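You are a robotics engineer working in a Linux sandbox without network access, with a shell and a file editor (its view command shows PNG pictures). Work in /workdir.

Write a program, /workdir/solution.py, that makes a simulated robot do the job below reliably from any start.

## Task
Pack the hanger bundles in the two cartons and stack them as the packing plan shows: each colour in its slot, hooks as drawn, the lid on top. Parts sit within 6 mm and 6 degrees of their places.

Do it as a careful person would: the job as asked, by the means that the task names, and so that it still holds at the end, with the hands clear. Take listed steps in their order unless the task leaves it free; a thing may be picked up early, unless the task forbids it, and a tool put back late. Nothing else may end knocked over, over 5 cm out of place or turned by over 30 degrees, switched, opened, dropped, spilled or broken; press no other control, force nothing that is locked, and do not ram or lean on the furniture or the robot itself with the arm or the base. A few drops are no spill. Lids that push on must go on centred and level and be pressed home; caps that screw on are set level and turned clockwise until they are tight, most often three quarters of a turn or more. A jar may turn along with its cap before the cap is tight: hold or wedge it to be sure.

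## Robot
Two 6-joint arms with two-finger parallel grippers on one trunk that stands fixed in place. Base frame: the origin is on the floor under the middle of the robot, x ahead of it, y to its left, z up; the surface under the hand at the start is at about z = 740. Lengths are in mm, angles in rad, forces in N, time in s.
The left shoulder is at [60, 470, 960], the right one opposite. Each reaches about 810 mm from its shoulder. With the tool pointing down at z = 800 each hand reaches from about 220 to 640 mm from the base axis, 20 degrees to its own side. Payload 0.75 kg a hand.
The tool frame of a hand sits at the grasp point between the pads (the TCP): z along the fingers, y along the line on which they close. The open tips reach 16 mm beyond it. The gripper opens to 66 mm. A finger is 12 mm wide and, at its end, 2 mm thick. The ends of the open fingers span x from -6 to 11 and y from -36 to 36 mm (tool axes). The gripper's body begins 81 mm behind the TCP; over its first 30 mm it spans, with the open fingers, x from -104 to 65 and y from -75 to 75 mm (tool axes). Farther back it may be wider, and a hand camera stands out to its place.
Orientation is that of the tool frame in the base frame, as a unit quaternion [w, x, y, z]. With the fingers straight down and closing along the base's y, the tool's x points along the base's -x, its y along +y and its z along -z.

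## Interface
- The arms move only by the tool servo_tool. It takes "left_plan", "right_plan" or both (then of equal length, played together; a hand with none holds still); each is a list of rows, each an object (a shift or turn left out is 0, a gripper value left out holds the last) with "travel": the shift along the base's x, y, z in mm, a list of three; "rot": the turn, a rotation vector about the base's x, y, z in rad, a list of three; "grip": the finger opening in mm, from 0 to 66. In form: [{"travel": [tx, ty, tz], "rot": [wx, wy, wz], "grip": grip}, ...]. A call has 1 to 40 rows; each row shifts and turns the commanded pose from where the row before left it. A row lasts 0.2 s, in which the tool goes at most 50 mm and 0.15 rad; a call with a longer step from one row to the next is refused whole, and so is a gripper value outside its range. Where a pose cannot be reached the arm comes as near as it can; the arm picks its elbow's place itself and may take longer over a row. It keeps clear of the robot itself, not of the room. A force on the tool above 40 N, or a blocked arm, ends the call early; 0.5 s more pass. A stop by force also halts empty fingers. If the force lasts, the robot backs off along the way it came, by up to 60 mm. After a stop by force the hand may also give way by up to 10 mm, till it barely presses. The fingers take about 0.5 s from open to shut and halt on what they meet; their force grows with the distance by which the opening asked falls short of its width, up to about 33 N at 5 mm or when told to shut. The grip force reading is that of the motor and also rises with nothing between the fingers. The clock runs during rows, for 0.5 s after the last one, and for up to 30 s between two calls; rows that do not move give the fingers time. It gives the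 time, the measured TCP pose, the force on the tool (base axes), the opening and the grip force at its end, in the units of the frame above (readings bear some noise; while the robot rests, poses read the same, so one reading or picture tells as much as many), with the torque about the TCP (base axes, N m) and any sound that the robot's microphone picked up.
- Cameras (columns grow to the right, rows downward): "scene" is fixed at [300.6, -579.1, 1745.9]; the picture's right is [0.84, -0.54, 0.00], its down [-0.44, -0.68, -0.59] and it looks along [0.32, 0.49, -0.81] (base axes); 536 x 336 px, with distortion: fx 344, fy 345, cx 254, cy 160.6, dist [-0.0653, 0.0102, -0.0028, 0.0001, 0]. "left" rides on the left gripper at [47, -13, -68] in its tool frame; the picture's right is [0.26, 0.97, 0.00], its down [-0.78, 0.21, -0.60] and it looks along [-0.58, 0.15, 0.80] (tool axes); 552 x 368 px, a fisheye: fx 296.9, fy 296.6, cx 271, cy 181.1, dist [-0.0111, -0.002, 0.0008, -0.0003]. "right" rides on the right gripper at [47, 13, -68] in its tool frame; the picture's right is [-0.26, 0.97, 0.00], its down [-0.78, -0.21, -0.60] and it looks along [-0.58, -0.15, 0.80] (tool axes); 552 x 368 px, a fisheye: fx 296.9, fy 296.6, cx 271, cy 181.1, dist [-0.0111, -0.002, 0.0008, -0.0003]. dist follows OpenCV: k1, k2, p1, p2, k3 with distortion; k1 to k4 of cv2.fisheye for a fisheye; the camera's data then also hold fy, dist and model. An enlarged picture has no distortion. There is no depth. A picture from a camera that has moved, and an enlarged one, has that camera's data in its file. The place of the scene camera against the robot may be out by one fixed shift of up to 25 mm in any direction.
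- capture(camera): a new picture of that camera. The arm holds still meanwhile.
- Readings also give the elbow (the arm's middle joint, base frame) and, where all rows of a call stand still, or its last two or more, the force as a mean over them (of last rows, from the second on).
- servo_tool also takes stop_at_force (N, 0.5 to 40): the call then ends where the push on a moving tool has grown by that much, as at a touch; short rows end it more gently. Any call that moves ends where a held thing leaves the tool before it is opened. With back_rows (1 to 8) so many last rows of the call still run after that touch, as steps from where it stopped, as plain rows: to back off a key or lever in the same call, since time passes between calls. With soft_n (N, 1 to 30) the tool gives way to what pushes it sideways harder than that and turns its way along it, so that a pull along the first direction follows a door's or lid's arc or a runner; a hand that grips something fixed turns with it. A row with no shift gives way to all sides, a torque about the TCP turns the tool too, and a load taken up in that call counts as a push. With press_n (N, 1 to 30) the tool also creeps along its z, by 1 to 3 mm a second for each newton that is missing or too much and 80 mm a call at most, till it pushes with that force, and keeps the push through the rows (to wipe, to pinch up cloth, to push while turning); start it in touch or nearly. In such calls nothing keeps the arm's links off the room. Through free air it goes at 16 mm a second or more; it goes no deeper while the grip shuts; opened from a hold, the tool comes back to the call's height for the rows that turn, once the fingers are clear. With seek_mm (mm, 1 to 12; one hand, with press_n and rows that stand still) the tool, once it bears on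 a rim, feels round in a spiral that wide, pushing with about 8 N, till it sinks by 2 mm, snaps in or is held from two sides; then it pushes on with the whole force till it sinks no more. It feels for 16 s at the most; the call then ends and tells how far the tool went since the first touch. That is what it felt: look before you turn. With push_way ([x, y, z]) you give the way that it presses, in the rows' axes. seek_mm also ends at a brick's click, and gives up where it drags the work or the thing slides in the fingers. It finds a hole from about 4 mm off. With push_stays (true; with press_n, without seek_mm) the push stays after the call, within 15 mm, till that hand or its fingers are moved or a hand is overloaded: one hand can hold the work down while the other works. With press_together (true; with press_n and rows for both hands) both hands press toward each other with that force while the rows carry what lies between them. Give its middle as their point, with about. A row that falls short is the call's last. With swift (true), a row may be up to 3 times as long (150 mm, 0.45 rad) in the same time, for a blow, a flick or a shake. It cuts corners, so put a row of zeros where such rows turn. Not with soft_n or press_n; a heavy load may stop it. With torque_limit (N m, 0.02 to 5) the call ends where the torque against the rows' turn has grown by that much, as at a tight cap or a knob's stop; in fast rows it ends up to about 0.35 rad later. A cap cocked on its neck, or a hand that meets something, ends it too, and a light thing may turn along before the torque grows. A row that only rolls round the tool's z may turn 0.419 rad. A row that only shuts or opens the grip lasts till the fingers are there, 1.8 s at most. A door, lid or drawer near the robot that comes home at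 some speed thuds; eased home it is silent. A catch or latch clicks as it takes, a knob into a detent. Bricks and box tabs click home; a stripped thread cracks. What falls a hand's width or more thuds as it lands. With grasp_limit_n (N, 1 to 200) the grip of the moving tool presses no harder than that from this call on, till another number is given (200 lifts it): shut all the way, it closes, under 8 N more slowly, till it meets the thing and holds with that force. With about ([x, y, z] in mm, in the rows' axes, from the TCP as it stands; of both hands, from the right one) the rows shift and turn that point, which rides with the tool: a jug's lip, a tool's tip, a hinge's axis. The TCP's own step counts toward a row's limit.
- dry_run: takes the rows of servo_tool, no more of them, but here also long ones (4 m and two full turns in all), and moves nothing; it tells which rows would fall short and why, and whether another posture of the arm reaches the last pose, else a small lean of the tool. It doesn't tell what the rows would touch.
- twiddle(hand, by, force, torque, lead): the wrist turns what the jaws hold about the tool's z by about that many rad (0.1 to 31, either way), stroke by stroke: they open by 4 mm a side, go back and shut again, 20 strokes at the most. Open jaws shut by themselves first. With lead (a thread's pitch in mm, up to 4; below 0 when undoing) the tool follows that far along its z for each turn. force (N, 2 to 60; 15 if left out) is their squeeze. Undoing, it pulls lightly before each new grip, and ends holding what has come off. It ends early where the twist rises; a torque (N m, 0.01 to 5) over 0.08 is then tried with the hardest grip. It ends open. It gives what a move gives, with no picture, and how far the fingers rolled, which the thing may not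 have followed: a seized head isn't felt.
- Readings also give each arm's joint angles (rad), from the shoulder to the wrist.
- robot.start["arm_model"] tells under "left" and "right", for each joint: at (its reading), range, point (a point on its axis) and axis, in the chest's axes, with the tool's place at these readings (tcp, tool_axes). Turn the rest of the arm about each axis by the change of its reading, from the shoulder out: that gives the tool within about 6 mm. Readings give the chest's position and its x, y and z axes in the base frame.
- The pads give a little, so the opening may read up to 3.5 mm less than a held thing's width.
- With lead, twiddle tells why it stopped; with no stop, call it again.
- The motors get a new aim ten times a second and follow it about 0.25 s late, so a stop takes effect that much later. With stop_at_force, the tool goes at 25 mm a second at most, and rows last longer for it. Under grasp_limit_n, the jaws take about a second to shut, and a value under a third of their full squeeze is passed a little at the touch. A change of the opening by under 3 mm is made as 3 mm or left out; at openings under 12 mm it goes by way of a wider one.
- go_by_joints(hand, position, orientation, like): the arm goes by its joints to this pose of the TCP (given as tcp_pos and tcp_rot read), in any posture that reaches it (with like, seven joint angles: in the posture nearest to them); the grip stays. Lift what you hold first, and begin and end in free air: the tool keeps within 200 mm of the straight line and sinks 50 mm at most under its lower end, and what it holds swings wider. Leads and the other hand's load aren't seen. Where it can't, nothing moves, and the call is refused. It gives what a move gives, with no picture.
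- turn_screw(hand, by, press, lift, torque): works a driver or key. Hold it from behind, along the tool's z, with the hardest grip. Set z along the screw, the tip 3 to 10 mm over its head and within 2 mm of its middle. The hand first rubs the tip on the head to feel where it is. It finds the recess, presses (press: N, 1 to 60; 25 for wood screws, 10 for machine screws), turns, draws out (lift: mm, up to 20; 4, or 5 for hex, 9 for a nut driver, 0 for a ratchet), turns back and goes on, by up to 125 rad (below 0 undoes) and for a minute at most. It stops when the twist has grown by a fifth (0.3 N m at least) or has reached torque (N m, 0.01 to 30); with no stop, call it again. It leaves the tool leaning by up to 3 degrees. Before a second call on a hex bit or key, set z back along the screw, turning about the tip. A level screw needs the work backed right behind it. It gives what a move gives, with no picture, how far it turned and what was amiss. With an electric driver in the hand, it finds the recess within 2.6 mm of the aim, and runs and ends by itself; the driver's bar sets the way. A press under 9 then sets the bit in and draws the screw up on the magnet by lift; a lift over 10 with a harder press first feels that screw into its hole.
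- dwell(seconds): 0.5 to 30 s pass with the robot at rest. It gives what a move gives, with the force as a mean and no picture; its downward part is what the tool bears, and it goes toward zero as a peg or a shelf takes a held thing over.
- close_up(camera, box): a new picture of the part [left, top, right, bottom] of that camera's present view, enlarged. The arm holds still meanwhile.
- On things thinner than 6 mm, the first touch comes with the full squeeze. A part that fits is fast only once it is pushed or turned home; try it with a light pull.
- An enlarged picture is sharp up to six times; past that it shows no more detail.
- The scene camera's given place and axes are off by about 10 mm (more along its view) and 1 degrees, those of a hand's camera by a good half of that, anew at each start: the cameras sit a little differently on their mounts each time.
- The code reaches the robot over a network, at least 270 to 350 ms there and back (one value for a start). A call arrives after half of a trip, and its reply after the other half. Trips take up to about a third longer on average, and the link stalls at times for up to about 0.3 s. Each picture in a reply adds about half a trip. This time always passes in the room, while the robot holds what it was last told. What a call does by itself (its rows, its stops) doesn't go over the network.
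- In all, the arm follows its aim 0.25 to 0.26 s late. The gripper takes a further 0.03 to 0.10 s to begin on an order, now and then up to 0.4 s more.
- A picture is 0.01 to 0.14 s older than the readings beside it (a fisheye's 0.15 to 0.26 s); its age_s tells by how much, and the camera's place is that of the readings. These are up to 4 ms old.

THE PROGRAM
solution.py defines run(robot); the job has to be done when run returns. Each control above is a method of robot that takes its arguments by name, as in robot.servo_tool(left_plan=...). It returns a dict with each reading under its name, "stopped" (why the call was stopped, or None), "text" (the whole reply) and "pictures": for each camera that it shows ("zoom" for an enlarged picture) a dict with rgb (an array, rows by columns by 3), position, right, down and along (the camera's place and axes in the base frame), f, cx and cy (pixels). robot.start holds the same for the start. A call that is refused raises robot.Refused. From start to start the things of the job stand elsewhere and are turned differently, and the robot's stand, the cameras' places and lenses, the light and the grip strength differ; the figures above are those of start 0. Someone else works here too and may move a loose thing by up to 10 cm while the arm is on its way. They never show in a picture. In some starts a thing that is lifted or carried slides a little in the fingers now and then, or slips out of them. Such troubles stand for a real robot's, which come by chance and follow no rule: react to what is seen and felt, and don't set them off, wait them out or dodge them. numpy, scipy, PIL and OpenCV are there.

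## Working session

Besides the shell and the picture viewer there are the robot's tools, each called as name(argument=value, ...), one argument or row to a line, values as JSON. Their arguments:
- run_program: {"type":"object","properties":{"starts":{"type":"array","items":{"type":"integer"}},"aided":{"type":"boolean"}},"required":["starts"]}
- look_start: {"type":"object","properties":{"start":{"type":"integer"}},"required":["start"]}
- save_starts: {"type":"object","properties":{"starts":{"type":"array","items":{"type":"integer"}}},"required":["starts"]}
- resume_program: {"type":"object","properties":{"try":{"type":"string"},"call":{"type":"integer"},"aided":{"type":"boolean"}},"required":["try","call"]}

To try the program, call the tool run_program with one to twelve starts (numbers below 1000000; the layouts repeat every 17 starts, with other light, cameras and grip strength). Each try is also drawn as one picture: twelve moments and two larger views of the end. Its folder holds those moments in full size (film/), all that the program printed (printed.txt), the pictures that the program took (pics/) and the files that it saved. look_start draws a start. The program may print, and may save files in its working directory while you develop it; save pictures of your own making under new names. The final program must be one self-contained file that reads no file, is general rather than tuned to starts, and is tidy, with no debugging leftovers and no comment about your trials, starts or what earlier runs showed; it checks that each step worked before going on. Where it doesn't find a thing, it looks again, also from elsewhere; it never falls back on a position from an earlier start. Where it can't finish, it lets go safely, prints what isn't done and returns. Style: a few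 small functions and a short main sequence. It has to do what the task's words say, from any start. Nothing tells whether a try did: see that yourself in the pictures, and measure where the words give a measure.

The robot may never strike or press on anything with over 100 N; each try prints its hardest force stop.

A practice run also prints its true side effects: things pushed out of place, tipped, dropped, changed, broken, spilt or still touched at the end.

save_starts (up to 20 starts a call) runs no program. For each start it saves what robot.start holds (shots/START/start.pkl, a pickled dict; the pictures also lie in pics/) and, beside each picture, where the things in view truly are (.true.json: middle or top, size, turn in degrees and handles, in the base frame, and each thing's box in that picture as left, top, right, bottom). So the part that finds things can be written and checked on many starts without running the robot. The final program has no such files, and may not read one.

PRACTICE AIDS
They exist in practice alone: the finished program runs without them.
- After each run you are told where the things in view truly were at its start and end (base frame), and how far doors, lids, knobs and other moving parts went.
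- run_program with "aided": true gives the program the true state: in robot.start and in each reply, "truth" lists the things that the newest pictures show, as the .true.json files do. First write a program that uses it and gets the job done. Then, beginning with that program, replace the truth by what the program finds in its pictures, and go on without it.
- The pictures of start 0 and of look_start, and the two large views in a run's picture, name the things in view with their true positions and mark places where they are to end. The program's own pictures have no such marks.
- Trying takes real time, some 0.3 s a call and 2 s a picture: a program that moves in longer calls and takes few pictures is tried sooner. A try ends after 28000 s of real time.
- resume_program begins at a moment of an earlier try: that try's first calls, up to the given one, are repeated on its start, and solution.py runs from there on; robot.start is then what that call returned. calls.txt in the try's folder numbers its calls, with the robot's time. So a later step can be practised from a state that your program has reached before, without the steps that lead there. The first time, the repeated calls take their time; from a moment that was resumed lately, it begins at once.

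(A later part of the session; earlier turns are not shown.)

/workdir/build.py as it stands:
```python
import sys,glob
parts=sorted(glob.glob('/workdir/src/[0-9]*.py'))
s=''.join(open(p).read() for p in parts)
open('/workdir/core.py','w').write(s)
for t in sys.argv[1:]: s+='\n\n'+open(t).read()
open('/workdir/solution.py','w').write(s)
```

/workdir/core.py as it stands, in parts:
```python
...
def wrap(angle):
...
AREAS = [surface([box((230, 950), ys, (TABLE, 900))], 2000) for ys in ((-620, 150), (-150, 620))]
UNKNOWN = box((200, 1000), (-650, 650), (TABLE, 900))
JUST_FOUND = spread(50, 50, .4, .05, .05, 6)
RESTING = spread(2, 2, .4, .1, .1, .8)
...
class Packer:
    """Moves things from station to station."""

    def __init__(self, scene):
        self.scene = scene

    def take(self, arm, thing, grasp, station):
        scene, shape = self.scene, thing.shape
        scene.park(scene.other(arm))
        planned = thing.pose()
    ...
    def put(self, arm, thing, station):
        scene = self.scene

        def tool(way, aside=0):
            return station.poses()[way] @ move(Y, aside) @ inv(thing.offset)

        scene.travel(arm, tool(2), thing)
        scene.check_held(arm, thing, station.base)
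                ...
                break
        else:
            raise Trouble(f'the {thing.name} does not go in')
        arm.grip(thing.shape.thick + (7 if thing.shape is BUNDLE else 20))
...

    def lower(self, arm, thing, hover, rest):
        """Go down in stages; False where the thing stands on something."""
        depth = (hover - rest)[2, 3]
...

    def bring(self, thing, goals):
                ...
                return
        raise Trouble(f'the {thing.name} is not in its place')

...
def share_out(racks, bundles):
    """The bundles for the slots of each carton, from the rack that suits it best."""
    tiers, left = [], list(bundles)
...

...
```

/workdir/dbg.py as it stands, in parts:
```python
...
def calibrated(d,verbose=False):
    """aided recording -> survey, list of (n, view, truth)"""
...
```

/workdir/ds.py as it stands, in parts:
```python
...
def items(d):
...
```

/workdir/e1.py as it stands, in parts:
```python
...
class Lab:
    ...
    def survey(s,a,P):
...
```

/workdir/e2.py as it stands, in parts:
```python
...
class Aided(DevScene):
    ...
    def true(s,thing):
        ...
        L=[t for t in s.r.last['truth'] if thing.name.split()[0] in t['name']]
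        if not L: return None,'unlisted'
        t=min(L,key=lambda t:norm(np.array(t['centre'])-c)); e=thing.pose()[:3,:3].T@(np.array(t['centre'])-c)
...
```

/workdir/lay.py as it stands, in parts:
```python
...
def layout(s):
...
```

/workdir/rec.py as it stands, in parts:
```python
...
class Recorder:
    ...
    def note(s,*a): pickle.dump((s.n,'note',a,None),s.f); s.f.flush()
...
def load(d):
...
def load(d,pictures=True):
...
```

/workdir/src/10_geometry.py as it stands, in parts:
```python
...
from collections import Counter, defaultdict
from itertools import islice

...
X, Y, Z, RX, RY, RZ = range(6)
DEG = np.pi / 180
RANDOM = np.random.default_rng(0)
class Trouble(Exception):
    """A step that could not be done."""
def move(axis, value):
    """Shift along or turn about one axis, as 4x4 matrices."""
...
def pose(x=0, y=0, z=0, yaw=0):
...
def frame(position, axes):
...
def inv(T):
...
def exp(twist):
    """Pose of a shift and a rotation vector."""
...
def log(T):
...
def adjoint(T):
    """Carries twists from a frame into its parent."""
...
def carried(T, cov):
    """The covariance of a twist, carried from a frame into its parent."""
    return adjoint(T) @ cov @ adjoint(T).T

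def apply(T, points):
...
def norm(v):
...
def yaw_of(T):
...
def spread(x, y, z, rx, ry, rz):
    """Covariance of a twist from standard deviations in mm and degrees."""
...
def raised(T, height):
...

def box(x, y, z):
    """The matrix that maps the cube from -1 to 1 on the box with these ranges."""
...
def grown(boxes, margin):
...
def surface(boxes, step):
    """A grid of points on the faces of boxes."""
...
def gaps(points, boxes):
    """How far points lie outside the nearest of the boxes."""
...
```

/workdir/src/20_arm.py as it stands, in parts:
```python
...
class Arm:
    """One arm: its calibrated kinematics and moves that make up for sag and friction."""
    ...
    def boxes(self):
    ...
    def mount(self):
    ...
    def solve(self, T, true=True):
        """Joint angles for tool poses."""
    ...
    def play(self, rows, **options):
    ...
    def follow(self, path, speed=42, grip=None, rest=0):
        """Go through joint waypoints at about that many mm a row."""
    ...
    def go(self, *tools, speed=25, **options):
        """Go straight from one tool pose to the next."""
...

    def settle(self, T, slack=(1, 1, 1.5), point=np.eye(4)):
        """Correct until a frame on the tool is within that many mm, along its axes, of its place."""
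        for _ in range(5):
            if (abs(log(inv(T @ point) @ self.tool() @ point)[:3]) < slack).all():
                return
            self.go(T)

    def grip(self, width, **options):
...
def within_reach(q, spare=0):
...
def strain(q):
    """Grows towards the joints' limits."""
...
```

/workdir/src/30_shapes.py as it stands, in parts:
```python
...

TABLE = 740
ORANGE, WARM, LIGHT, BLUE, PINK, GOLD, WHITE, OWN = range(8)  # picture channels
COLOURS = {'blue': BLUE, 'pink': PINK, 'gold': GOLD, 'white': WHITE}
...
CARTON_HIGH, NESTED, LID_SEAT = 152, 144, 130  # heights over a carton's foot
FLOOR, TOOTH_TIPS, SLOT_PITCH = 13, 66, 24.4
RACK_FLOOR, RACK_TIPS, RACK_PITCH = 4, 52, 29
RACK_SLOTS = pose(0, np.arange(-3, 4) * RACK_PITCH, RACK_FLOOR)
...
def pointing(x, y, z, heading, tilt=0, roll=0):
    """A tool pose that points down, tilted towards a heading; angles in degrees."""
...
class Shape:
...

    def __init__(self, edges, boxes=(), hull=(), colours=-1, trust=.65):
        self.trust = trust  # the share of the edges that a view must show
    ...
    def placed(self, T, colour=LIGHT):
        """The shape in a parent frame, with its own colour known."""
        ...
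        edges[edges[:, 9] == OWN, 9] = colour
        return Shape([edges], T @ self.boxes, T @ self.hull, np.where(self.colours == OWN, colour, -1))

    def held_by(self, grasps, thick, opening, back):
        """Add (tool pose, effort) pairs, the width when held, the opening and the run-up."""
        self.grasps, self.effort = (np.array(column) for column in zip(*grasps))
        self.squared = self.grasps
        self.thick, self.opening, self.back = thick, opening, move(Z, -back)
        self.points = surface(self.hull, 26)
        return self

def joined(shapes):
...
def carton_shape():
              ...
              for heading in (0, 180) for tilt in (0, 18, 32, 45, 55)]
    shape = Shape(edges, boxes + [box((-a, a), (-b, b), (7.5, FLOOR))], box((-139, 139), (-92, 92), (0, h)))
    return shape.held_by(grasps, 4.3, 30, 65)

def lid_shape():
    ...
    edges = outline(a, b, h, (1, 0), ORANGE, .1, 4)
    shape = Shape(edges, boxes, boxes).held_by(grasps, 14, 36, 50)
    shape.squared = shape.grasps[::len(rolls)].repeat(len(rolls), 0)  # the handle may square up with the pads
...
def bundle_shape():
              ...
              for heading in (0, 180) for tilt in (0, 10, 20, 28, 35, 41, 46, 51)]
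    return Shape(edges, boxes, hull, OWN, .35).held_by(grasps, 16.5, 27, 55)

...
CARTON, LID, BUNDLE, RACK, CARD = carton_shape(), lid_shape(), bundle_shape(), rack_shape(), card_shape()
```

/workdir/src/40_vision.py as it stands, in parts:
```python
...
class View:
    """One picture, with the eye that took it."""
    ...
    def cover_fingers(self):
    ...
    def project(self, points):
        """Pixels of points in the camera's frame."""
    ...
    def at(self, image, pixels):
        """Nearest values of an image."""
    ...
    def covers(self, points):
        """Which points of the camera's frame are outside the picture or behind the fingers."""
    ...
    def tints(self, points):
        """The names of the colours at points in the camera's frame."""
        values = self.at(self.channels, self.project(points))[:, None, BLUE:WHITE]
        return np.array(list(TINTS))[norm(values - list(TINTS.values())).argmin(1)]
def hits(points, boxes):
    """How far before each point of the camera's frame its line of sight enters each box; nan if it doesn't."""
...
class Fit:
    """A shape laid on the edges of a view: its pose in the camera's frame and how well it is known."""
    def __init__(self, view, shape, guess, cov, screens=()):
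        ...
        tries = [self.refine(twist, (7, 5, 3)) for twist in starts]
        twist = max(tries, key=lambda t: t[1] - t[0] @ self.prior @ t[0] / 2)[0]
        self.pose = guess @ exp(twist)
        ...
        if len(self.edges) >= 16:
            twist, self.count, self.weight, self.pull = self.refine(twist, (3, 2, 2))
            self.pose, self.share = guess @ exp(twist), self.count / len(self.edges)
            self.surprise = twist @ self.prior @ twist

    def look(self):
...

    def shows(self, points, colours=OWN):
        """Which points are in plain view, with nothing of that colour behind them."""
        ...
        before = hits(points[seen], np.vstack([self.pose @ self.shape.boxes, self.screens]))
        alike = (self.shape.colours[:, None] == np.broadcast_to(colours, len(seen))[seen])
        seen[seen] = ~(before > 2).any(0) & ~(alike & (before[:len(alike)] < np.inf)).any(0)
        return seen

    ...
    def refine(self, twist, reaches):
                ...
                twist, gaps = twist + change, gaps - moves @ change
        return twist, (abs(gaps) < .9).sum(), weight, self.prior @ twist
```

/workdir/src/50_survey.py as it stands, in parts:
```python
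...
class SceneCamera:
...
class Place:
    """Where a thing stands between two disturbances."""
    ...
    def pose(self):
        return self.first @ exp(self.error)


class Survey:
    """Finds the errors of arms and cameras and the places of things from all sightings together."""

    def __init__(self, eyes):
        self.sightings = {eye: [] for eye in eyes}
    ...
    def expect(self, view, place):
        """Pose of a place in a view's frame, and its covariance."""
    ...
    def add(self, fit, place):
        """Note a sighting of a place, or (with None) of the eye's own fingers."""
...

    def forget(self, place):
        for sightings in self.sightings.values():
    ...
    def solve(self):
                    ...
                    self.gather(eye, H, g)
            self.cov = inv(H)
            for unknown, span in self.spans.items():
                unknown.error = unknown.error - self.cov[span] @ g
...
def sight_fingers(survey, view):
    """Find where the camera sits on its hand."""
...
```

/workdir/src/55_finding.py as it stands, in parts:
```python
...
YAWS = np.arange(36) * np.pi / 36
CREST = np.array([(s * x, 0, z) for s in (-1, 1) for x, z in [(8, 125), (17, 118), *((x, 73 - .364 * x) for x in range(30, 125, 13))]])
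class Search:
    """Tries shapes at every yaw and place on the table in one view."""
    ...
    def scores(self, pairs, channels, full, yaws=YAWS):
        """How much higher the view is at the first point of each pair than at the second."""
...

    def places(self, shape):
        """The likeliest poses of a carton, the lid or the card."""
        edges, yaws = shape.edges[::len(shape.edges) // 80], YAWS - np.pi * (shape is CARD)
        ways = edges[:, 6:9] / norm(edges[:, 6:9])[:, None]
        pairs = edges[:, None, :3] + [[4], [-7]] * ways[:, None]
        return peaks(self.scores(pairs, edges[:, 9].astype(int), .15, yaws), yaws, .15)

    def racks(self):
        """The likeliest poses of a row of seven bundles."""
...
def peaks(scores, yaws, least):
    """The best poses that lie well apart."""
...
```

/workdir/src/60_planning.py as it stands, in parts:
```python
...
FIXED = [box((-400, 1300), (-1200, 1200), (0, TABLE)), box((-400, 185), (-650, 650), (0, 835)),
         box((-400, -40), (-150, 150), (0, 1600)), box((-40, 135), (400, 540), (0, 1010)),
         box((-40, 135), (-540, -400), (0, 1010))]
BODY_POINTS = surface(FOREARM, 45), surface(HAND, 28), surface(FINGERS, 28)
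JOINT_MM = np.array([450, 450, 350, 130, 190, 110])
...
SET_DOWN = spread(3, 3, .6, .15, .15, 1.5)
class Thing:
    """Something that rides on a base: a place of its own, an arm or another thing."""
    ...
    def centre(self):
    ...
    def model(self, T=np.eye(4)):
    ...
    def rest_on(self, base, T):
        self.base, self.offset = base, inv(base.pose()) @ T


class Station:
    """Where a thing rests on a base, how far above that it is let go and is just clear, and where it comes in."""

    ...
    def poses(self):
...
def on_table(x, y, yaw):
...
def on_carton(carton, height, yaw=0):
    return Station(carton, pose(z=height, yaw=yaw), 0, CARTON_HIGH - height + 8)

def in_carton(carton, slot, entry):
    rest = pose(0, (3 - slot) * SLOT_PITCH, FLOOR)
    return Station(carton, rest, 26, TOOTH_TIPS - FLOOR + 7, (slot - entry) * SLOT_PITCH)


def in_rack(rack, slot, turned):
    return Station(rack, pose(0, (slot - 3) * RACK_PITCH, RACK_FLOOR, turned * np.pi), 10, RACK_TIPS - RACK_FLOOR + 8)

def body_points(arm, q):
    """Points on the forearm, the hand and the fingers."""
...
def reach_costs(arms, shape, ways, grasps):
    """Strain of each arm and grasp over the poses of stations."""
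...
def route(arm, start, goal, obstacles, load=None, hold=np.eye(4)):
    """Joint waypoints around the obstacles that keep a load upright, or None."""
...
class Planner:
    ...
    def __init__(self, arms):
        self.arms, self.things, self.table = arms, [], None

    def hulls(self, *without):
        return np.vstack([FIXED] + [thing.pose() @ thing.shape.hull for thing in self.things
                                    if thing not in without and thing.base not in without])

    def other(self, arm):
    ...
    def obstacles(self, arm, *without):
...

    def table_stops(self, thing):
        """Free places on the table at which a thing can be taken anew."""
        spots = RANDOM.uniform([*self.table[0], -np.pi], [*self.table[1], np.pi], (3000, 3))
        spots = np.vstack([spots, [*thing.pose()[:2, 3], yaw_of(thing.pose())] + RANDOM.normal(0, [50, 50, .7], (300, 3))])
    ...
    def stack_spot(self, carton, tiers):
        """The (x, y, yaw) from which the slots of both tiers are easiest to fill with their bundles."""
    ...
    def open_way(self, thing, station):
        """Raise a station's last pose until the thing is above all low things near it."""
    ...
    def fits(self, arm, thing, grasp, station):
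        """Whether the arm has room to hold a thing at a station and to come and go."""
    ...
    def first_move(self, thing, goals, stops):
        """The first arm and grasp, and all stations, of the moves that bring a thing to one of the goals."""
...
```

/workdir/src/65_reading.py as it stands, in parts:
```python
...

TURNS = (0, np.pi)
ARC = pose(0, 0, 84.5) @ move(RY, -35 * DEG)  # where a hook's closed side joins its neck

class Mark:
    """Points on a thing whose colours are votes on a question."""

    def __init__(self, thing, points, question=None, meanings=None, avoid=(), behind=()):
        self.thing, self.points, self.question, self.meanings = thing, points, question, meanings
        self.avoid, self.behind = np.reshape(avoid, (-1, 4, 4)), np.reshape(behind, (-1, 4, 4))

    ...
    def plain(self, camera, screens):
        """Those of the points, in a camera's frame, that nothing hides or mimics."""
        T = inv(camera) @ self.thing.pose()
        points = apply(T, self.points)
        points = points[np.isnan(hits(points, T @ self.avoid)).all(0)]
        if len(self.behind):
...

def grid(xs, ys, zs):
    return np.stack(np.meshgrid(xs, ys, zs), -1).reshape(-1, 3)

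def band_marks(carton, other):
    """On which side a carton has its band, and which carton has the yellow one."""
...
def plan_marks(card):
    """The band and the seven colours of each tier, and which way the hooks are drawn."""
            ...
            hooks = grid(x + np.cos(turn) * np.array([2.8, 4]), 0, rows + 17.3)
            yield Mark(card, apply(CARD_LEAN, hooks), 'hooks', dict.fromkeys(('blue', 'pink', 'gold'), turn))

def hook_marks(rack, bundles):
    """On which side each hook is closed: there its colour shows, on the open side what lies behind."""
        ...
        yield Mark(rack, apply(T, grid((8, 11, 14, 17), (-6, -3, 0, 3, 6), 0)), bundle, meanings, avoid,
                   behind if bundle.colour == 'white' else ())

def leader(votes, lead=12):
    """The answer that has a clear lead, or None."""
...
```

```bash
cd /workdir && rm -rf src_ctx4 && cp -r src src_ctx4 && python3 - <<'E'
def sub(f,*pairs):
    p=f'/workdir/src/{f}'; s=open(p).read()
    for a,b in zip(pairs[::2],pairs[1::2]):
        assert s.count(a)==1,(f,a,s.count(a)); s=s.replace(a,b)
    open(p,'w').write(s)
sub('10_geometry.py',"from itertools import islice","from contextlib import suppress\nfrom itertools import islice")
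sub('20_arm.py','''    def settle(self, T, slack=(1, 1, 1.5), point=np.eye(4)):
        """Correct until a frame on the tool is within that many mm, along its axes, of its place."""
        for _ in range(5):
            if (abs(log(inv(T @ point) @ self.tool() @ point)[:3]) < slack).all():
                return
            self.go(T)
''','''    def settle(self, T, slack, hold=np.eye(4), points=((0, 0, 0),)):
        """Correct until points in a frame on the tool are within that many mm, along its axes, of their places."""
        for _ in range(5):
            if (abs(apply(inv(T @ hold) @ self.tool() @ hold, points) - points) < slack).all():
                return
            self.go(T)
''')
sub('30_shapes.py',"np.where(self.colours == OWN, colour, -1))","np.where(self.colours == OWN, colour, self.colours))",
'''    def held_by(self, grasps, thick, opening, back):
        """Add (tool pose, effort) pairs, the width when held, the opening and the run-up."""
        self.grasps, self.effort = (np.array(column) for column in zip(*grasps))
        self.squared = self.grasps
        self.thick, self.opening, self.back = thick, opening, move(Z, -back)
        self.points = surface(self.hull, 26)
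''','''    def held_by(self, grasps, thick, openings, back, feet, give):
        """Add (tool pose, effort) pairs, the width when held, the openings on the way in, at the end of it and
        to let go, the run-up, the points that must go in first, and how it gives in the grip (tool axes)."""
        self.grasps, self.effort = (np.array(column) for column in zip(*grasps))
        self.squared, self.thick, self.back, self.give = self.grasps, thick, move(Z, -back), give
        self.wide, self.snug, self.loose = openings
        self.points, self.feet = surface(self.hull, 26), grid(*[(-half, half) for half in feet], 0)
''',
"box((-139, 139), (-92, 92), (0, h)))\n    return shape.held_by(grasps, 4.3, 30, 65)",
"box((-139, 139), (-92, 92), (0, h)), WARM)\n    return shape.held_by(grasps, 4.3, (30, 30, 26), 65, (a, b), spread(2, .8, 2.5, 2, 2.5, .8))",
"held_by(grasps, 14, 36, 50)","held_by(grasps, 14, (36, 36, 33), 50, (a, b), spread(2, 1, 2.5, 7, 2.5, 1))",
"held_by(grasps, 16.5, 27, 55)","held_by(grasps, 14.5, (27, 20, 24), 60, (78, 0), spread(2.5, .3, 3, .2, 1, .2))",
"hull=(), colours=-1, trust=.65)","hull=(), colours=-1, trust=.62)")
s=open('/workdir/src/65_reading.py').read(); g=s[s.index('def grid('):s.index('def band_marks')]
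sub('65_reading.py',g,'',
"question=None, meanings=None, avoid=(), behind=()):\n        self.thing, self.points, self.question, self.meanings = thing, points, question, meanings\n",
"question=None, meanings=None, avoid=(), behind=(), near=900):\n        self.thing, self.points, self.question, self.meanings, self.near = thing, points, question, meanings, near\n",
"that nothing hides or mimics.","that are near enough and that nothing hides or mimics.",
"points = points[np.isnan(hits(points, T @ self.avoid)).all(0)]","points = points[np.isnan(hits(points, T @ self.avoid)).all(0) & (norm(points) < self.near)]",
"dict.fromkeys(('blue', 'pink', 'gold'), turn))","dict.fromkeys(('blue', 'pink', 'gold'), turn), near=410)",
"behind if bundle.colour == 'white' else ())","behind if bundle.colour == 'white' else (), 450)")
sub('10_geometry.py','def box(x, y, z):',g+'def box(x, y, z):')
sub('40_vision.py',"t[1] - t[0] @ self.prior","t[1].sum() - t[0] @ self.prior",
'''            twist, self.count, self.weight, self.pull = self.refine(twist, (3, 2, 2))
            self.pose, self.share = guess @ exp(twist), self.count / len(self.edges)
            self.surprise = twist @ self.prior @ twist
''','''            twist, met, self.weight, self.pull = self.refine(twist, (3, 2, 2))
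            ways = [met[abs(self.edges[:, 3:6]).argmax(1) == axis] for axis in (X, Y)]
            self.pose, self.count = guess @ exp(twist), met.sum()
            self.share = min([met.mean()] + [way.mean() + .15 for way in ways if len(way) >= 12])
''',"(abs(gaps) < .9).sum(), weight","abs(gaps) < .9, weight",
'''        alike = (self.shape.colours[:, None] == np.broadcast_to(colours, len(seen))[seen])
        seen[seen] = ~(before > 2).any(0) & ~(alike & (before[:len(alike)] < np.inf)).any(0)
''','''        alike = np.r_[self.shape.colours, [WARM] * len(self.screens)][:, None] == colours[seen]
        seen[seen] = ~((before > 2) | alike & (before < np.inf)).any(0)
''',"def shows(self, points, colours=OWN):","def shows(self, points, colours):")
sub('50_survey.py','''        return self.first @ exp(self.error)

''','''        return self.first @ exp(self.error)

    def again(self, cov):
        """A new place about here, as high and as level as this one was first taken to be."""
        return Place(self.first @ exp(self.error * [1, 1, 0, 0, 0, 1]), cov)

''',"            self.cov = inv(H)\n","            self.weight, self.cov = H, inv(H)\n",
'''    def forget(self, place):''','''    def vagueness(self, place, points):
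        """The largest standard deviation of points at a place, given the calibration."""
        span = self.spans.get(place)
        covs = carried(pose(*-points.T), inv(place.doubt if span is None else self.weight[np.ix_(span, span)]))
        return np.linalg.eigvalsh(covs[:, :3, :3]).max() ** .5

    def forget(self, place):''')
sub('10_geometry.py',"adjoint(T) @ cov @ adjoint(T).T","adjoint(T) @ cov @ np.swapaxes(adjoint(T), -1, -2)")
sub('60_planning.py','''        self.base, self.offset = base, inv(base.pose()) @ T
''','''        self.base, self.offset = base, inv(base.pose()) @ T

    def rides(self, *others):
        return self in others or isinstance(self.base, Thing) and self.base.rides(*others)
''',
"pose(z=height, yaw=yaw), 0, CARTON_HIGH - height + 8)","pose(z=height, yaw=yaw), -1, CARTON_HIGH - height + 5)",
"TOOTH_TIPS - FLOOR + 7,","TOOTH_TIPS - FLOOR + 9,",
'''        self.arms, self.things, self.table = arms, [], None

    def hulls(self, *without):
        return np.vstack([FIXED] + [thing.pose() @ thing.shape.hull for thing in self.things
                                    if thing not in without and thing.base not in without])
''','''        self.arms, self.stock, self.missing, self.table = arms, [], [], None

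    @property
    def things(self):
        return [thing for thing in self.stock if not thing.rides(*self.missing)]

    def hulls(self, *without):
        """Boxes around the things, and around where the missing ones may be."""
        known = [thing.pose() @ thing.shape.hull for thing in self.things if not thing.rides(*without)]
        vague = [thing.pose() @ grown(thing.shape.hull[0], (100, 100, 0)) if thing.base else UNKNOWN for thing in self.missing]
        return np.vstack([FIXED, *known, np.reshape(vague, (-1, 4, 4))])
''',
"BODY_POINTS =","UNKNOWN = box((200, 1000), (-650, 650), (TABLE, 900))\nBODY_POINTS =",
'''    def table_stops(self, thing):
        """Free places on the table at which a thing can be taken anew."""
''','''    def stops(self, thing):
        """Free places on the table or in the racks at which a thing can be taken anew."""
        if thing.shape is BUNDLE:
            slots = [in_rack(rack, slot, turn) for rack in self.things if rack.shape is RACK for slot in RACK_SLOTS for turn in TURNS]
            taken = np.array([other.pose() for other in self.things if other is not thing])
            return [slot for slot in slots if norm((taken - slot.poses()[0] @ move(Z, -10))[:, :3, 3]).min() > 3]
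''',
'''def in_rack(rack, slot, turned):
    return Station(rack, pose(0, (slot - 3) * RACK_PITCH, RACK_FLOOR, turned * np.pi), 10, RACK_TIPS - RACK_FLOOR + 8)''',
'''def in_rack(rack, slot, turn):
    return Station(rack, slot @ move(RZ, turn), 10, RACK_TIPS - RACK_FLOOR + 8)''')
sub('60_planning.py','''            taken = np.array([other.pose() for other in self.things if other is not thing])
            return [slot for slot in slots if norm((taken - slot.poses()[0] @ move(Z, -10))[:, :3, 3]).min() > 3]
''','''            taken = np.array([other.pose() @ BUNDLE.hull[0] for other in self.things if other.shape is BUNDLE and other is not thing])
            return [slot for slot in slots if gaps(apply(slot.poses()[0], BUNDLE.feet), taken).min() > 10]
''')
sub('65_reading.py',"TURNS = (0, np.pi)\n","")
sub('30_shapes.py',"TABLE = 740\n","TABLE, TURNS = 740, (0, np.pi)\n")
sub('55_finding.py','''    def places(self, shape):
        """The likeliest poses of a carton, the lid or the card."""
        edges, yaws = shape.edges[::len(shape.edges) // 80], YAWS - np.pi * (shape is CARD)
''','''    def places(self, shape, height):
        """The likeliest poses of a carton, the lid or the card that high over the table."""
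        edges, yaws = shape.placed(pose(z=height)).edges[::len(shape.edges) // 80], YAWS - np.pi * (shape is CARD)
''',"return peaks(self.scores(pairs, edges[:, 9].astype(int), .15, yaws), yaws, .15)",
"return (raised(T, height) for T in peaks(self.scores(pairs, edges[:, 9].astype(int), .15, yaws), yaws, .15))")
E
cat > src/70_scene.py <<'E'


# --------------------------------------------------------------------- scene

AREAS = [grid((230, 950), ys, (TABLE, 900)) for ys in ((-620, 150), (-150, 620))]
JUST_FOUND = spread(50, 50, .4, .05, .05, 6)
RESTING = spread(1.5, 1.5, .4, .1, .1, .5)
JUST_PUT = spread(3, 3, 3, 1.3, 1.3, 1.2)


class Eyes(Planner):
    """Moves the cameras and keeps the known things and the calibration up to date from each picture."""

    def __init__(self, robot):
        super().__init__([Arm(robot, name) for name in ('left', 'right')])
        self.robot, self.camera = robot, SceneCamera(robot.start['pictures']['scene'])
        self.overview = View(robot.start['pictures']['scene'], self.camera)
        self.survey, self.marks, self.votes = Survey(self.arms + [self.camera]), [], defaultdict(Counter)

    def travel(self, arm, T, load=None, **options):
        goal = arm.solve(T)
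        held = (load.shape, load.offset) if load else ()
        path = route(arm, arm.q, goal, self.obstacles(arm, load), *held) if within_reach(goal, 2 * DEG) else None
        if path is None:
            raise Trouble(f'no way for the {arm.name} arm')
        arm.follow(path, **options)

    def park(self, *arms):
        for arm in arms:
            T = pointing(270, 540 * arm.side, 1100, 0)
            if norm((arm.tool() - T)[:3, 3]) > 30:
                self.travel(arm, T, grip=66)

    def aim(self, arm, point, distance, marks=()):
        """Bring a hand's camera to a new view of a point that shows much of the marks; False if there is none."""
        around, spin = RANDOM.uniform(-np.pi, np.pi, (2, 4000))
        cameras = (pose(*point, around) @ move(RY, np.arccos(RANDOM.uniform(.35, 1, 4000)))
                   @ move(Z, distance * RANDOM.uniform(.8, 1.2, 4000)) @ move(RX, np.pi) @ move(RZ, spin) @ move(RX, -.17))
        q = arm.solve(cameras @ inv(arm.mount()))
        costs = strain(q) + abs(norm((q - arm.q) * JOINT_MM) - 350) / 500
        best = np.argsort(costs)[:min(200, np.isfinite(costs).sum())]
        best = best[gaps(np.hstack(body_points(arm, q[best])), self.obstacles(arm)).min(-1, initial=999) > 50][:80]
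        screens = self.screens(arm)
        for i in sorted(best, key=lambda i: costs[i] - sum(len(m.plain(cameras[i], screens)) ** .5 for m in marks))[:3]:
            path = route(arm, arm.q, q[i], self.obstacles(arm))
            if path is not None:
                arm.follow(path, grip=66, rest=1)
                return True
        return False

    def screens(self, eye, *without):
        """Boxes that may hide things from an eye."""
        return np.vstack([arm.boxes() for arm in self.arms if arm is not eye] + [
            thing.pose() @ thing.shape.boxes for thing in self.things if thing not in without])

    def look(self, arm):
        view = View(self.robot.capture(camera=arm.name)['pictures'][arm.name], arm)
        if arm.width > 60:
            sight_fingers(self.survey, view)
        view.cover_fingers()
        return self.study(view)

    def zoom(self, points):
        pixels = self.overview.project(apply(inv(self.overview.pose()), points))
        size = np.array(self.overview.covered.shape[::-1]) - 1
        corners = [*np.clip(pixels.min(0) - 6, 0, size - 40), *np.clip(pixels.max(0) + 6, 40, size)]
        reply = self.robot.close_up(camera='scene', box=[float(value) for value in corners])
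        return self.study(View(reply['pictures']['zoom'], self.camera))

    def study(self, view):
        for thing in self.things:
            if isinstance(thing.base, Place) and thing.shape is not BUNDLE and (thing.shape is not RACK or self.marks):
                self.sight(view, thing)
        return view

    def sight(self, view, thing, narrow=1, sure=0):
        """Look for a thing where it is expected and, if it is there, learn from it."""
        parts = [part for part in self.things if part.base is thing and thing.shape is RACK]
        shape = joined([thing.model()] + [part.model(part.offset) for part in parts])
        guess, cov = self.survey.expect(view, thing.base)
        fit = Fit(view, shape, guess, cov * narrow, inv(view.pose()) @ self.screens(view.eye, thing, *parts))
        if fit.share < thing.shape.trust + sure or fit.count < 25 + 700 * sure:
            thing.misses += len(fit.edges) > 80 and fit.share < .6 * thing.shape.trust
            return False
        self.survey.add(fit, thing.base)
        thing.misses = 0
        self.read(view, thing, view.pose() @ fit.pose)
        return True

    def read(self, view, thing, T):
        """Count the votes of the marks on a thing that the view shows at that pose."""
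        camera, screens = thing.pose() @ inv(T) @ view.pose(), self.screens(view.eye)
        for mark in self.marks:
            if mark.thing is thing:
                tints = view.tints(mark.plain(camera, screens))
                self.votes[mark.question].update(mark.meanings[tint] for tint in tints if tint in mark.meanings)

    def views(self, arm, things):
        """Pictures of things: from an arm as it stands, from the scene camera, and from the other arm."""
        yield self.look(arm)
        points = np.vstack([surface(thing.pose() @ thing.shape.hull, 400) for thing in things])
        yield self.zoom(points)
        marks = [Mark(thing, thing.shape.edges[::6, :3]) for thing in things]
        for _ in range(4):
            if self.aim(self.other(arm), points.mean(0), 400, marks):
                yield self.look(self.other(arm))

    def measure(self, arm, precision, *things):
        """Locate things anew, in the hand or at rest, to about that many mm."""
        held = [thing for thing in things if thing.base is arm]
        for thing in things:
            if thing in held:
                thing.rest_on(Place(thing.pose(), carried(inv(thing.offset), thing.shape.give)), thing.pose())
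            elif thing.base in self.survey.spans:
                thing.base = thing.base.again(RESTING)
        try:
            for _ in self.views(arm, things):
                vague = {thing: self.survey.vagueness(thing.base, thing.shape.feet) / precision for thing in things}
                if max(vague.values()) < 1 or any(thing.misses >= 2 for thing in things):
                    break
        finally:
            for thing in held:
                self.survey.forget(thing.base)
                thing.rest_on(arm, thing.pose())
        self.park(self.other(arm))
        for thing in things:
            if thing.misses >= 2 or vague[thing] > 1.6:
                thing.misses = 2
                raise Trouble(f'the {thing.name} is not seen where it should be')


class Scene(Eyes):
    """Finds the things and reads the plan."""

    def __init__(self, robot):
        super().__init__(robot)
        self.cartons, self.racks = ([Thing(name, shape) for _ in range(2)] for name, shape in (('carton', CARTON), ('rack', RACK)))
        self.lid, self.card = Thing('lid', LID), Thing('packing plan', CARD)
        self.stock = [*self.cartons, self.lid, self.card, *self.racks]
        self.missing, self.views_taken = list(self.stock), Counter()
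        self.marks = [*band_marks(*self.cartons), *band_marks(*self.cartons[::-1]), *plan_marks(self.card)]

    def take_stock(self):
        """The carton of each tier with its colours from the back to the band."""
        for _ in range(3):
            self.explore()
            answers = {question: leader(votes) for question, votes in self.votes.items()}
            plan = [[answers[tier, slot] for slot in range(7)] for tier in range(2)]
            if sorted(plan[0] + plan[1]) == sorted(bundle.colour for bundle in self.bundles()):
                break
            for rack in self.racks:
                self.lose(rack)
        else:
            raise Trouble('the bundles do not match the plan')
        for thing in self.cartons + self.bundles():
            thing.offset = thing.offset @ move(RZ, answers[thing] + answers['hooks'] * (thing.shape is BUNDLE))
        corners = surface(self.hulls()[len(FIXED):], 400)[:, :2]
        self.table, self.marks = np.array([corners.min(0), corners.max(0)]), []
        self.cartons.sort(key=lambda carton: (carton is answers['yellow']) != (answers['band', 0] == 'yellow'))
        for carton, name in zip(self.cartons, ('lower carton', 'upper carton')):
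            carton.name = name
        return plan

    def bundles(self):
        return [thing for thing in self.stock if thing.shape is BUNDLE]

    def explore(self):
        """Look around until all things are found and read and the arms are calibrated."""
        for _ in range(4):
            self.drop_missed()
            if self.missing:
                self.park(*self.arms)
                for area in AREAS:
                    self.discover(self.zoom(area))
            for arm in self.arms:
                for _ in range(14):
                    if wishes := self.wishes(arm):
                        self.park(self.other(arm))
                        self.inspect(arm, *wishes[RANDOM.integers(len(wishes))])
            if not self.missing and not self.unread():
                return
        raise Trouble(f'cannot make out the {(self.missing or [self.unread()[0].thing])[0].name}')

    def unread(self):
        return [mark for mark in self.marks if mark.thing in self.things and leader(self.votes[mark.question]) is None]

    def wishes(self, arm):
        """Points on an arm's side that its camera should see, with the distance and the marks there."""
        wishes, unread = [], self.unread()
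        if self.views_taken[arm] < 10:
            wishes += [(thing.centre(), 400) for thing in self.things if thing.shape in (CARTON, LID)]
        if self.views_taken[arm] >= 4:
            wishes += [(mark.centre(), 210 if mark.thing.shape is RACK else 350, [m for m in unread if m.thing is mark.thing])
                       for mark in unread]
        for thing in self.missing * 2:
            anywhere = RANDOM.uniform([300, 0, 800], [850, 450, 800]) * [1, arm.side, 1]
            wishes.append((thing.centre() if thing.base else anywhere, 420))
        return [wish for wish in wishes if wish[0][1] * arm.side > -170]

    def inspect(self, arm, *wish):
        if self.aim(arm, *wish):
            self.discover(self.look(arm))
            self.views_taken[arm] += 1
            self.drop_missed()
        if self.missing:
            self.discover(self.zoom(AREAS[RANDOM.integers(2)]))

    def drop_missed(self):
        """Give up the places of things that were twice not seen there."""
        for thing in self.things:
            if thing.misses >= 2:
                self.lose(thing)

    def lose(self, thing):
        self.missing.append(thing)
        if self.marks:
            thing.base = None
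        if thing.shape is RACK:
            self.stock = [other for other in self.stock if other.base is not thing]
            self.marks = [mark for mark in self.marks if mark.thing is not thing]
        elif thing.shape is CARTON:
            self.votes[thing], self.votes['yellow'] = Counter(), Counter()

    def discover(self, view):
        search = Search(view) if self.missing else None
        for thing in self.missing:
            others = np.array([other.pose() for other in self.things] + [pose()])
            height = NESTED * any(other.base is thing and other.shape is CARTON for other in self.stock)
            places = search.racks() if thing.shape is RACK else search.places(thing.shape, height)
            free = (T for T in places if norm((T - others)[:, :2, 3]).min() > 150)
            any(self.try_place(view, thing, T) for T in islice(free, 3))

    def try_place(self, view, thing, T):
        """Take a missing thing to stand at a pose, if the view bears that out."""
        before = thing.base, thing.offset, self.stock, self.missing
        if thing.base and thing.shape is not CARD and np.cos(yaw_of(T) - yaw_of(thing.pose())) < 0:
            T = T @ move(RZ, np.pi)
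        thing.base, thing.offset = Place(T, JUST_FOUND), np.eye(4)
        self.missing = [other for other in self.missing if other is not thing]
        bundles = self.bundles_in(view, thing) if thing.shape is RACK else []
        self.stock = self.stock + bundles
        if len(bundles) == 7 * (thing.shape is RACK) and self.sight(view, thing, .04, .1):
            self.marks += hook_marks(thing, bundles)
            return True
        thing.base, thing.offset, self.stock, self.missing = before
        return False

    def bundles_in(self, view, rack):
        """The bundles whose colours the view plainly shows in the slots of a rack."""
        bundles = []
        for slot in RACK_SLOTS:
            colour = leader(self.colours(view, rack, slot), 5)
            if colour in COLOURS:
                bundles.append(Thing(f'{colour} bundle', BUNDLE, rack, slot, str(colour)))
        return bundles

    def colours(self, view, thing, T=np.eye(4)):
        """The colours that a view shows along the top of a bundle at that pose on a thing."""
        return Counter(view.tints(Mark(thing, apply(T, CREST), near=np.inf).plain(view.pose(), self.screens(view.eye))))
E
cat > src/80_job.py <<'E'


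# ------------------------------------------------------------------- the job

class Packer:
    """Moves things from station to station."""

    def __init__(self, scene):
        self.scene = scene

    def holds(self, arm, thing):
        return thing.base is arm and abs(arm.width - thing.shape.thick) < thing.shape.thick / 5 + 1

    def check(self, arm, thing, precision, support=None):
        """Make sure of the hold on a thing, and measure it and the carton that it goes on or in."""
        if thing.base is arm and not self.holds(arm, thing):
            raise Trouble(f'the {thing.name} is not in the hand')
        things = [other for other in (thing, support) if isinstance(other, Thing) and other.shape in (CARTON, LID)]
        if things:
            self.scene.measure(arm, precision, *things)

    def take(self, arm, thing, grasp, station):
        scene, shape = self.scene, thing.shape
        scene.park(scene.other(arm))
        scene.travel(arm, thing.pose() @ grasp @ shape.back, grip=shape.wide)
        self.check(arm, thing, 1.3)
        arm.settle(thing.pose() @ grasp @ shape.back, (2.5, 2, 4))
        arm.go(thing.pose() @ grasp @ move(Z, -14), speed=16)
        self.check(arm, thing, 1.5)
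        arm.go(thing.pose() @ grasp, speed=16, grip=shape.snug)
        arm.settle(thing.pose() @ grasp, (2, 1, 1.5))
        start, tools = thing.pose(), station.poses() @ grasp
        arm.grip(0)
        off = log(inv(arm.tool()) @ start @ grasp) * [1, 0, 1, 0, 1, 0]
        thing.base, thing.offset = arm, exp(off) @ inv(grasp)
        if self.holds(arm, thing):
            arm.go(tools[1], raised(tools[2], 130 * abs(grasp[2, 1])))
        self.check(arm, thing, 2.5)

    def put(self, arm, thing, station):
        def tool(way, aside=0):
            return station.poses()[way] @ move(Y, aside) @ inv(thing.offset)

        shape = thing.shape
        self.scene.travel(arm, tool(2), thing)
        for aside in (0, 0, 2, -2):
            self.check(arm, thing, 2.5 if isinstance(station.base, Place) else 1.3 if shape is BUNDLE else .9, station.base)
            arm.settle(tool(2), (1.5, 3, 5), thing.offset, shape.feet)
            arm.go(tool(1, aside), speed=20)
            arm.settle(tool(1, aside), (1.5 if shape is BUNDLE else .9, .9, 2.5), thing.offset, shape.feet)
            if self.lower(arm, thing, tool(1, aside), tool(0, aside)):
                return self.release(arm, thing, station)
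            arm.go(tool(1), tool(2))
        raise Trouble(f'the {thing.name} does not go in')

    def lower(self, arm, thing, hover, rest):
        """Go down in stages; False where the thing stands on something."""
        for target in np.linspace(hover, rest, 2 + int((hover - rest)[2, 3] / 18.5))[1:]:
            arm.go(target, speed=10)
            if not self.holds(arm, thing):
                raise Trouble(f'the {thing.name} is not in the hand')
            if ((arm.tool() - target) @ thing.offset)[2, 3] > 5.5:
                return False
        return True

    def release(self, arm, thing, station):
        """Let go, draw back and see that the thing sits in its place."""
        shape, stacked = thing.shape, isinstance(station.base, Thing)
        arm.grip(shape.loose)
        rest = station.base.pose() @ station.rest
        thing.rest_on(station.base if shape is BUNDLE else Place(rest, JUST_PUT if stacked else SET_DOWN), rest)
        arm.go(arm.tool() @ shape.back)
        if shape is BUNDLE:
            return self.see_bundle(arm, thing)
        self.check(arm, thing, 1.3, station.base)
        if stacked and (abs(apply(inv(station.base.pose() @ station.rest) @ thing.pose(), shape.feet) - shape.feet) > (5, 5, 4)).any():
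            thing.rest_on(Place(thing.pose(), RESTING), thing.pose())
            raise Trouble(f'the {thing.name} is not seated')

    def see_bundle(self, arm, thing):
        pass

    def recover(self, arm, thing, stops):
        """Put a thing that is still held on a stop, or else set it down; draw back from it."""
        scene, shape = self.scene, thing.shape
        if thing.base is arm:
            grasp = inv(thing.offset)
            costs = reach_costs([arm], shape, np.array([stop.poses() for stop in stops]), grasp[None])[:, 0]
            usable = (stops[i] for i in np.argsort(costs) if costs[i] < np.inf and scene.fits(arm, thing, grasp, stops[i]))
            for stop in islice(usable, 3):
                with suppress(Trouble):
                    if self.holds(arm, thing):
                        arm.go(scene.open_way(thing, Station(thing, hover=0)).poses()[2] @ inv(thing.offset))
                        self.put(arm, thing, stop)
        if self.holds(arm, thing):
            arm.play([{'travel': [0, 0, -10]}] * 40, stop_at_force=12)
        if thing.base is arm:
            thing.rest_on(Place(thing.pose(), RESTING), thing.pose())
            thing.misses = 2
        arm.grip(shape.loose)
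        if gaps(arm.tool()[:3, 3], scene.hulls()) < 10:
            with suppress(Trouble):
                arm.go(arm.tool() @ shape.back)

    def bring(self, thing, goals):
        scene, later = self.scene, []
        for _ in range(9):
            scene.explore()
            stops = later[:-1] + scene.stops(thing)
            arm, grasp, (start, station, *later) = scene.first_move(thing, goals, stops)
            try:
                self.take(arm, thing, grasp, start)
                self.put(arm, thing, station)
                if station in goals:
                    return
            except Trouble as trouble:
                print(f'{trouble}: trying again')
                self.recover(arm, thing, stops)
        raise Trouble(f'the {thing.name} is not in its place')

    def pack(self, carton, bundles):
        shoulder = self.scene.arms[int(bundles[0].pose()[1, 3] < 0)].links[:3]
        slots = list(range(7))[::1 if apply(inv(carton.pose()), [shoulder])[0, 1] < 0 else -1]
        for i, slot in enumerate(slots):
            self.bring(bundles[slot], [in_carton(carton, slot, entry) for entry in slots[i:]])

    def stack(self, lower, upper):
        self.bring(upper, [on_carton(lower, NESTED)])
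        upper.base = upper.base.again(RESTING)
        lower.rest_on(upper, lower.pose())


def share_out(plan, racks, bundles):
    """The bundles for the slots of each carton, from the rack that suits it best."""
    tiers, left = [], list(bundles)
    for colours in plan:
        rack = max(racks, key=lambda rack: (Counter(colours) & Counter(b.colour for b in left if b.base is rack)).total())
        tiers.append([])
        for colour in colours:
            tiers[-1].append(max((b for b in left if b.colour == colour), key=lambda b: b.base is rack))
            left.remove(tiers[-1][-1])
    return tiers


def do_job(scene, packer):
    tiers = share_out(scene.take_stock(), scene.racks, scene.bundles())
    lower, upper = scene.cartons
    packer.bring(lower, [on_table(*scene.stack_spot(lower, tiers))])
    packer.pack(lower, tiers[0])
    packer.stack(lower, upper)
    packer.pack(upper, tiers[1])
    packer.bring(scene.lid, [on_carton(upper, LID_SEAT, turn) for turn in TURNS])
    scene.park(*scene.arms)
E
python3 - <<'E'
p='/workdir/src/40_vision.py'; s=open(p).read()
a='''        """The names of the colours at points in the camera's frame."""
        values = self.at(self.channels, self.project(points))[:, None, BLUE:WHITE]'''
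b='''        """The names of the colours at those points of the camera's frame that the picture shows."""
        values = self.at(self.channels, self.project(points[~self.covers(points)]))[:, None, BLUE:WHITE]'''
assert a in s; open(p,'w').write(s.replace(a,b))
E
python3 --version
```

```text
Python 3.13.15
```

```bash
cd /workdir && export OMP_NUM_THREADS=1 && python3 - <<'E'
p='/workdir/src/70_scene.py'; s=open(p).read()
a='''        for thing in things:
            if thing in held:'''
b='''        for thing in things:
            thing.misses = 0
            if thing in held:'''
assert a in s; open(p,'w').write(s.replace(a,b))
E
cat > devlog.py <<'E'
import time,traceback,os
from rec import Recorder
from lay import layout
np.set_printoptions(precision=1,suppress=True,linewidth=190)
def tpose(t): return pose(t['centre'][0],t['centre'][1],t['centre'][2]-t['size'][2]/2,t['yaw']*DEG)
def xyz(T): return np.r_[T[:3,3],Rotation.from_matrix(T[:3,:3]).as_euler('ZYX',degrees=True)]
def tw(v): return np.r_[v[:3],v[3:]/DEG]
def sh(v): return '['+' '.join(f'{x:.1f}' for x in v)+']'
MID={BUNDLE:63.5,CARTON:76,LID:25}
_Fit=Fit
class Fit(_Fit):
    last=None
    def __init__(s,*a,**k): _Fit.__init__(s,*a,**k); Fit.last=s
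class Logged(Scene):
    tag='survey'; focus=None; ready=False
    def __init__(s,robot):
        s.r=Recorder(robot); s.f=open('log.txt','w'); s.o=''; s.t0=time.process_time(); Scene.__init__(s,s.r)
        L=layout(int(os.getcwd().split('start')[-1])%17); s.L=L; s.true_racks=[]
        for sg in(1,-1):
            b=sorted([t for t in L if 'bundle' in t['name'] and t['centre'][1]*sg>0],key=lambda t:t['centre'][0])
            c=np.array([t['centre'] for t in b]); idx=[0,1,2,3,4,5,6] if len(b)==7 else [0,2,3,4,5,6] if norm(c[1]-c[0])>40 else [0,1,2,3,4,6]
            s.true_racks.append(np.polyfit(np.array(idx)-3,c[:,:2],1)[1])
    def say(s,t): print(f"{s.r.n:3d} {s.r.clock:4.0f}",t,file=s.f,flush=True)
    def gauge(s):
        a=np.array(sorted([r.pose()[:2,3] for r in s.racks],key=lambda p:-p[1])); b=np.array(s.true_racks)
        ang=lambda p:np.arctan2(*(p[0]-p[1])[::-1]); return pose(*b.mean(0),0,ang(b)-ang(a))@pose(*-a.mean(0))
    def true(s,thing,L=None):
        if 'truth' not in s.r.last and not L: return None,''
        T=s.gauge()@thing.pose(); c=apply(T,[(0,0,MID[thing.shape])])[0]
        key=thing.colour or {'lower':'yellow','upper':'green'}.get(thing.name.split()[0],'lid')
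        L=[t for t in L or s.r.last['truth'] if key in t['name']]
        if not L: return None,'unlisted'
        t=min(L,key=lambda t:norm(np.array(t['centre'])-c)); e=T[:3,:3].T@(np.array(t['centre'])-c); dy=wrap(t['yaw']*DEG-yaw_of(T))/DEG
        if thing.shape is LID: dy=(dy+90)%180-90
        if key=='white' and norm(e)>45: return None,'unlisted?'
        z=apply(T,thing.shape.feet)[:,2]; s.err=e,dy
        return t,f"err {sh(e)} yaw {dy:.1f} tilt {t['tilt']}/{np.degrees(np.arccos(min(1,T[2,2]))):.1f} low {t['foot_top_z'][0]:.0f}/{z.min():.0f}"
    def sight(s,view,thing,*a):
        ok=Scene.sight(s,view,thing,*a); f=Fit.last
        if (f.count>=25 and (not s.ready or thing in (s.focus or ()))) or a or (not ok and thing.misses and len(f.edges)>80): s.o+=f" {'+' if ok else '-'}{thing.name[:3]} {f.share:.2f}/{f.count}"+'!'*(thing.misses*(not a))
        if a: s.say(f'    try {thing.name} {xyz(thing.pose())[:4]} {s.o}'); s.o=''
        return ok
    def study(s,view):
        s.o+=f' |{view.eye.name[0]}'; Scene.study(s,view); a=view.eye; hand=a in s.arms
        if s.focus: s.o+=' v'+sh([s.survey.vagueness(t.base,t.shape.feet) for t in s.focus])
        elif not s.ready or s.missing: s.say(f'   {s.o}'); s.o=''
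        s.r.note('view',s.tag,a.name,view.pose(),hand and a.tool(),hand and a.mount(),hand and a.width,getattr(s,'subject',None),[(t.name,t.pose()) for t in s.things],s.gauge() if s.ready else None); return view
    def lose(s,t):
        s.say(f'!!! lose {t.name}'); Scene.lose(s,t)
    def measure(s,arm,precision,*things):
        s.focus=things; s.o=''; old=[t.pose() for t in things]
        try: Scene.measure(s,arm,precision,*things)
        finally:
            s.say(f'  {s.tag}{s.o}'); s.o=''; s.focus=None
            for t,T in zip(things,old): s.say(f'      {t.name[:5]} moved {sh(tw(log(inv(T)@t.pose())))} {s.true(t)[1]}')
    def take_stock(s):
        plan=Scene.take_stock(s); s.ready=True; worst=0; bad=0
        for t in s.things:
            if t.shape in MID:
                u,o=s.true(t,s.L)
                if u and not(t.colour=='white' and norm(s.err[0])>20):
                    worst=max(worst,norm(s.err[0]))
                    if norm(s.err[0])>3 or abs(s.err[1])>2: s.say(f'BAD {t.name} {o}'); bad+=1
        ok=plan==[['blue','blue','pink','white','white','gold','gold'],['white','blue','gold','gold','pink','pink','white']]
        s.say(f"SURVEY views {list(s.views_taken.values())} worst {worst:.1f} bad {bad} plan {ok} hooks {dict(s.votes['hooks'])} cpu {time.process_time()-s.t0:.0f}"); return plan
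    def first_move(s,thing,goals,stops):
        arm,g,sts=Scene.first_move(s,thing,goals,stops); st=sts[1]; w=st.poses(); s.subject=s.things.index(thing)
        s.say(f"{thing.name}: {arm.name} tilt {np.degrees(np.arccos(-g[2,2])):.0f} roll {np.arcsin(g[2,1])/DEG:.0f} at {g[:2,3].round()} from {xyz(thing.pose())[:2].round()} -> {'GOAL' if st in goals else 'stop'} {xyz(w[0])[:4].round()} aside {st.aside:.0f}")
        return arm,g,sts
class LoggedPacker(Packer):
    def check(p,arm,thing,precision,support=None):
        s=p.scene; s.tag={1.3:'before',1.5:'near',2.5:'held'}.get(precision) if support is None else 'over' if thing.base is arm else 'after'
        if thing.shape is BUNDLE and support is None and s.tag!='near': s.look(arm); s.o=''
        try: Packer.check(p,arm,thing,precision,support)
        finally:
            if thing.shape is BUNDLE and s.tag!='near' or thing.base is arm and not p.holds(arm,thing): s.say(f'  {s.tag} w {arm.width} {s.true(thing)[1]}')
    def lower(p,arm,thing,hover,rest):
        s=p.scene; e0=apply(inv(hover@thing.offset)@thing.pose(),thing.shape.feet)-thing.shape.feet
        ok=Packer.lower(p,arm,thing,hover,rest); e=log(inv(rest@thing.offset)@thing.pose())
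        s.say(f"  {'down' if ok else '!! STANDS'} from {sh(abs(e0).max(0))} to {sh(tw(e))} w {arm.width} f {s.r.last[arm.name+'_force']} {s.true(thing)[1]}"); return ok
    def see_bundle(p,arm,thing):
        s=p.scene; s.tag='after'; v=s.look(arm); s.o=''; s.say(f'  after {s.true(thing)[1]} {dict((str(k),n) for k,n in s.colours(v,thing).items())}')
    def recover(p,arm,thing,stops):
        s=p.scene; s.say(f'!!! RECOVER {sys.exc_info()[1]} width {arm.width} {s.true(thing)[1]}'); Packer.recover(p,arm,thing,stops)
        if thing.shape is BUNDLE and thing.misses and 'truth' in s.r.last:
            s.r.dwell(seconds=1); s.tag='lost'; s.look(arm); s.zoom(thing.centre()+grid((-200,200),(-200,200),0)); s.r.capture(camera='scene'); G=s.gauge()
            L=[t for t in s.r.last['truth'] if thing.colour in t['name'] and all(norm(np.array(t['centre'][:2])-(G@o.pose())[:2,3])>8 for o in s.things if o is not thing and o.colour==thing.colour)]
            s.say(f'!!! believed {xyz(G@thing.pose())} lies {[(t["centre"],t["yaw"],t["tilt"],t["foot_top_z"]) for t in L]}')
            if not L or L[0]['tilt']>8: raise SystemError('bundle lies badly')
            T=inv(G)@tpose(L[0]); thing.rest_on(min(s.racks+s.cartons,key=lambda r:norm((r.pose()-T)[:2,3])),T); thing.misses=0
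E
cat > e6.py <<'E'
import sys; sys.path.insert(0,'/workdir')
exec(open('/workdir/devlog.py').read())
def run(robot):
    s=Logged(robot)
    try: do_job(s,LoggedPacker(s)); s.say('DONE'); print('done')
    except Exception as e: s.say(f'TROUBLE {traceback.format_exc()}'); print('TROUBLE',e)
    s.r.capture(camera='scene')
E
python3 build.py e6.py && python3 -c "import core" && python3 -m pyflakes core.py 2>&1 | head
```

```text
python3.13: No module named pyflakes
```

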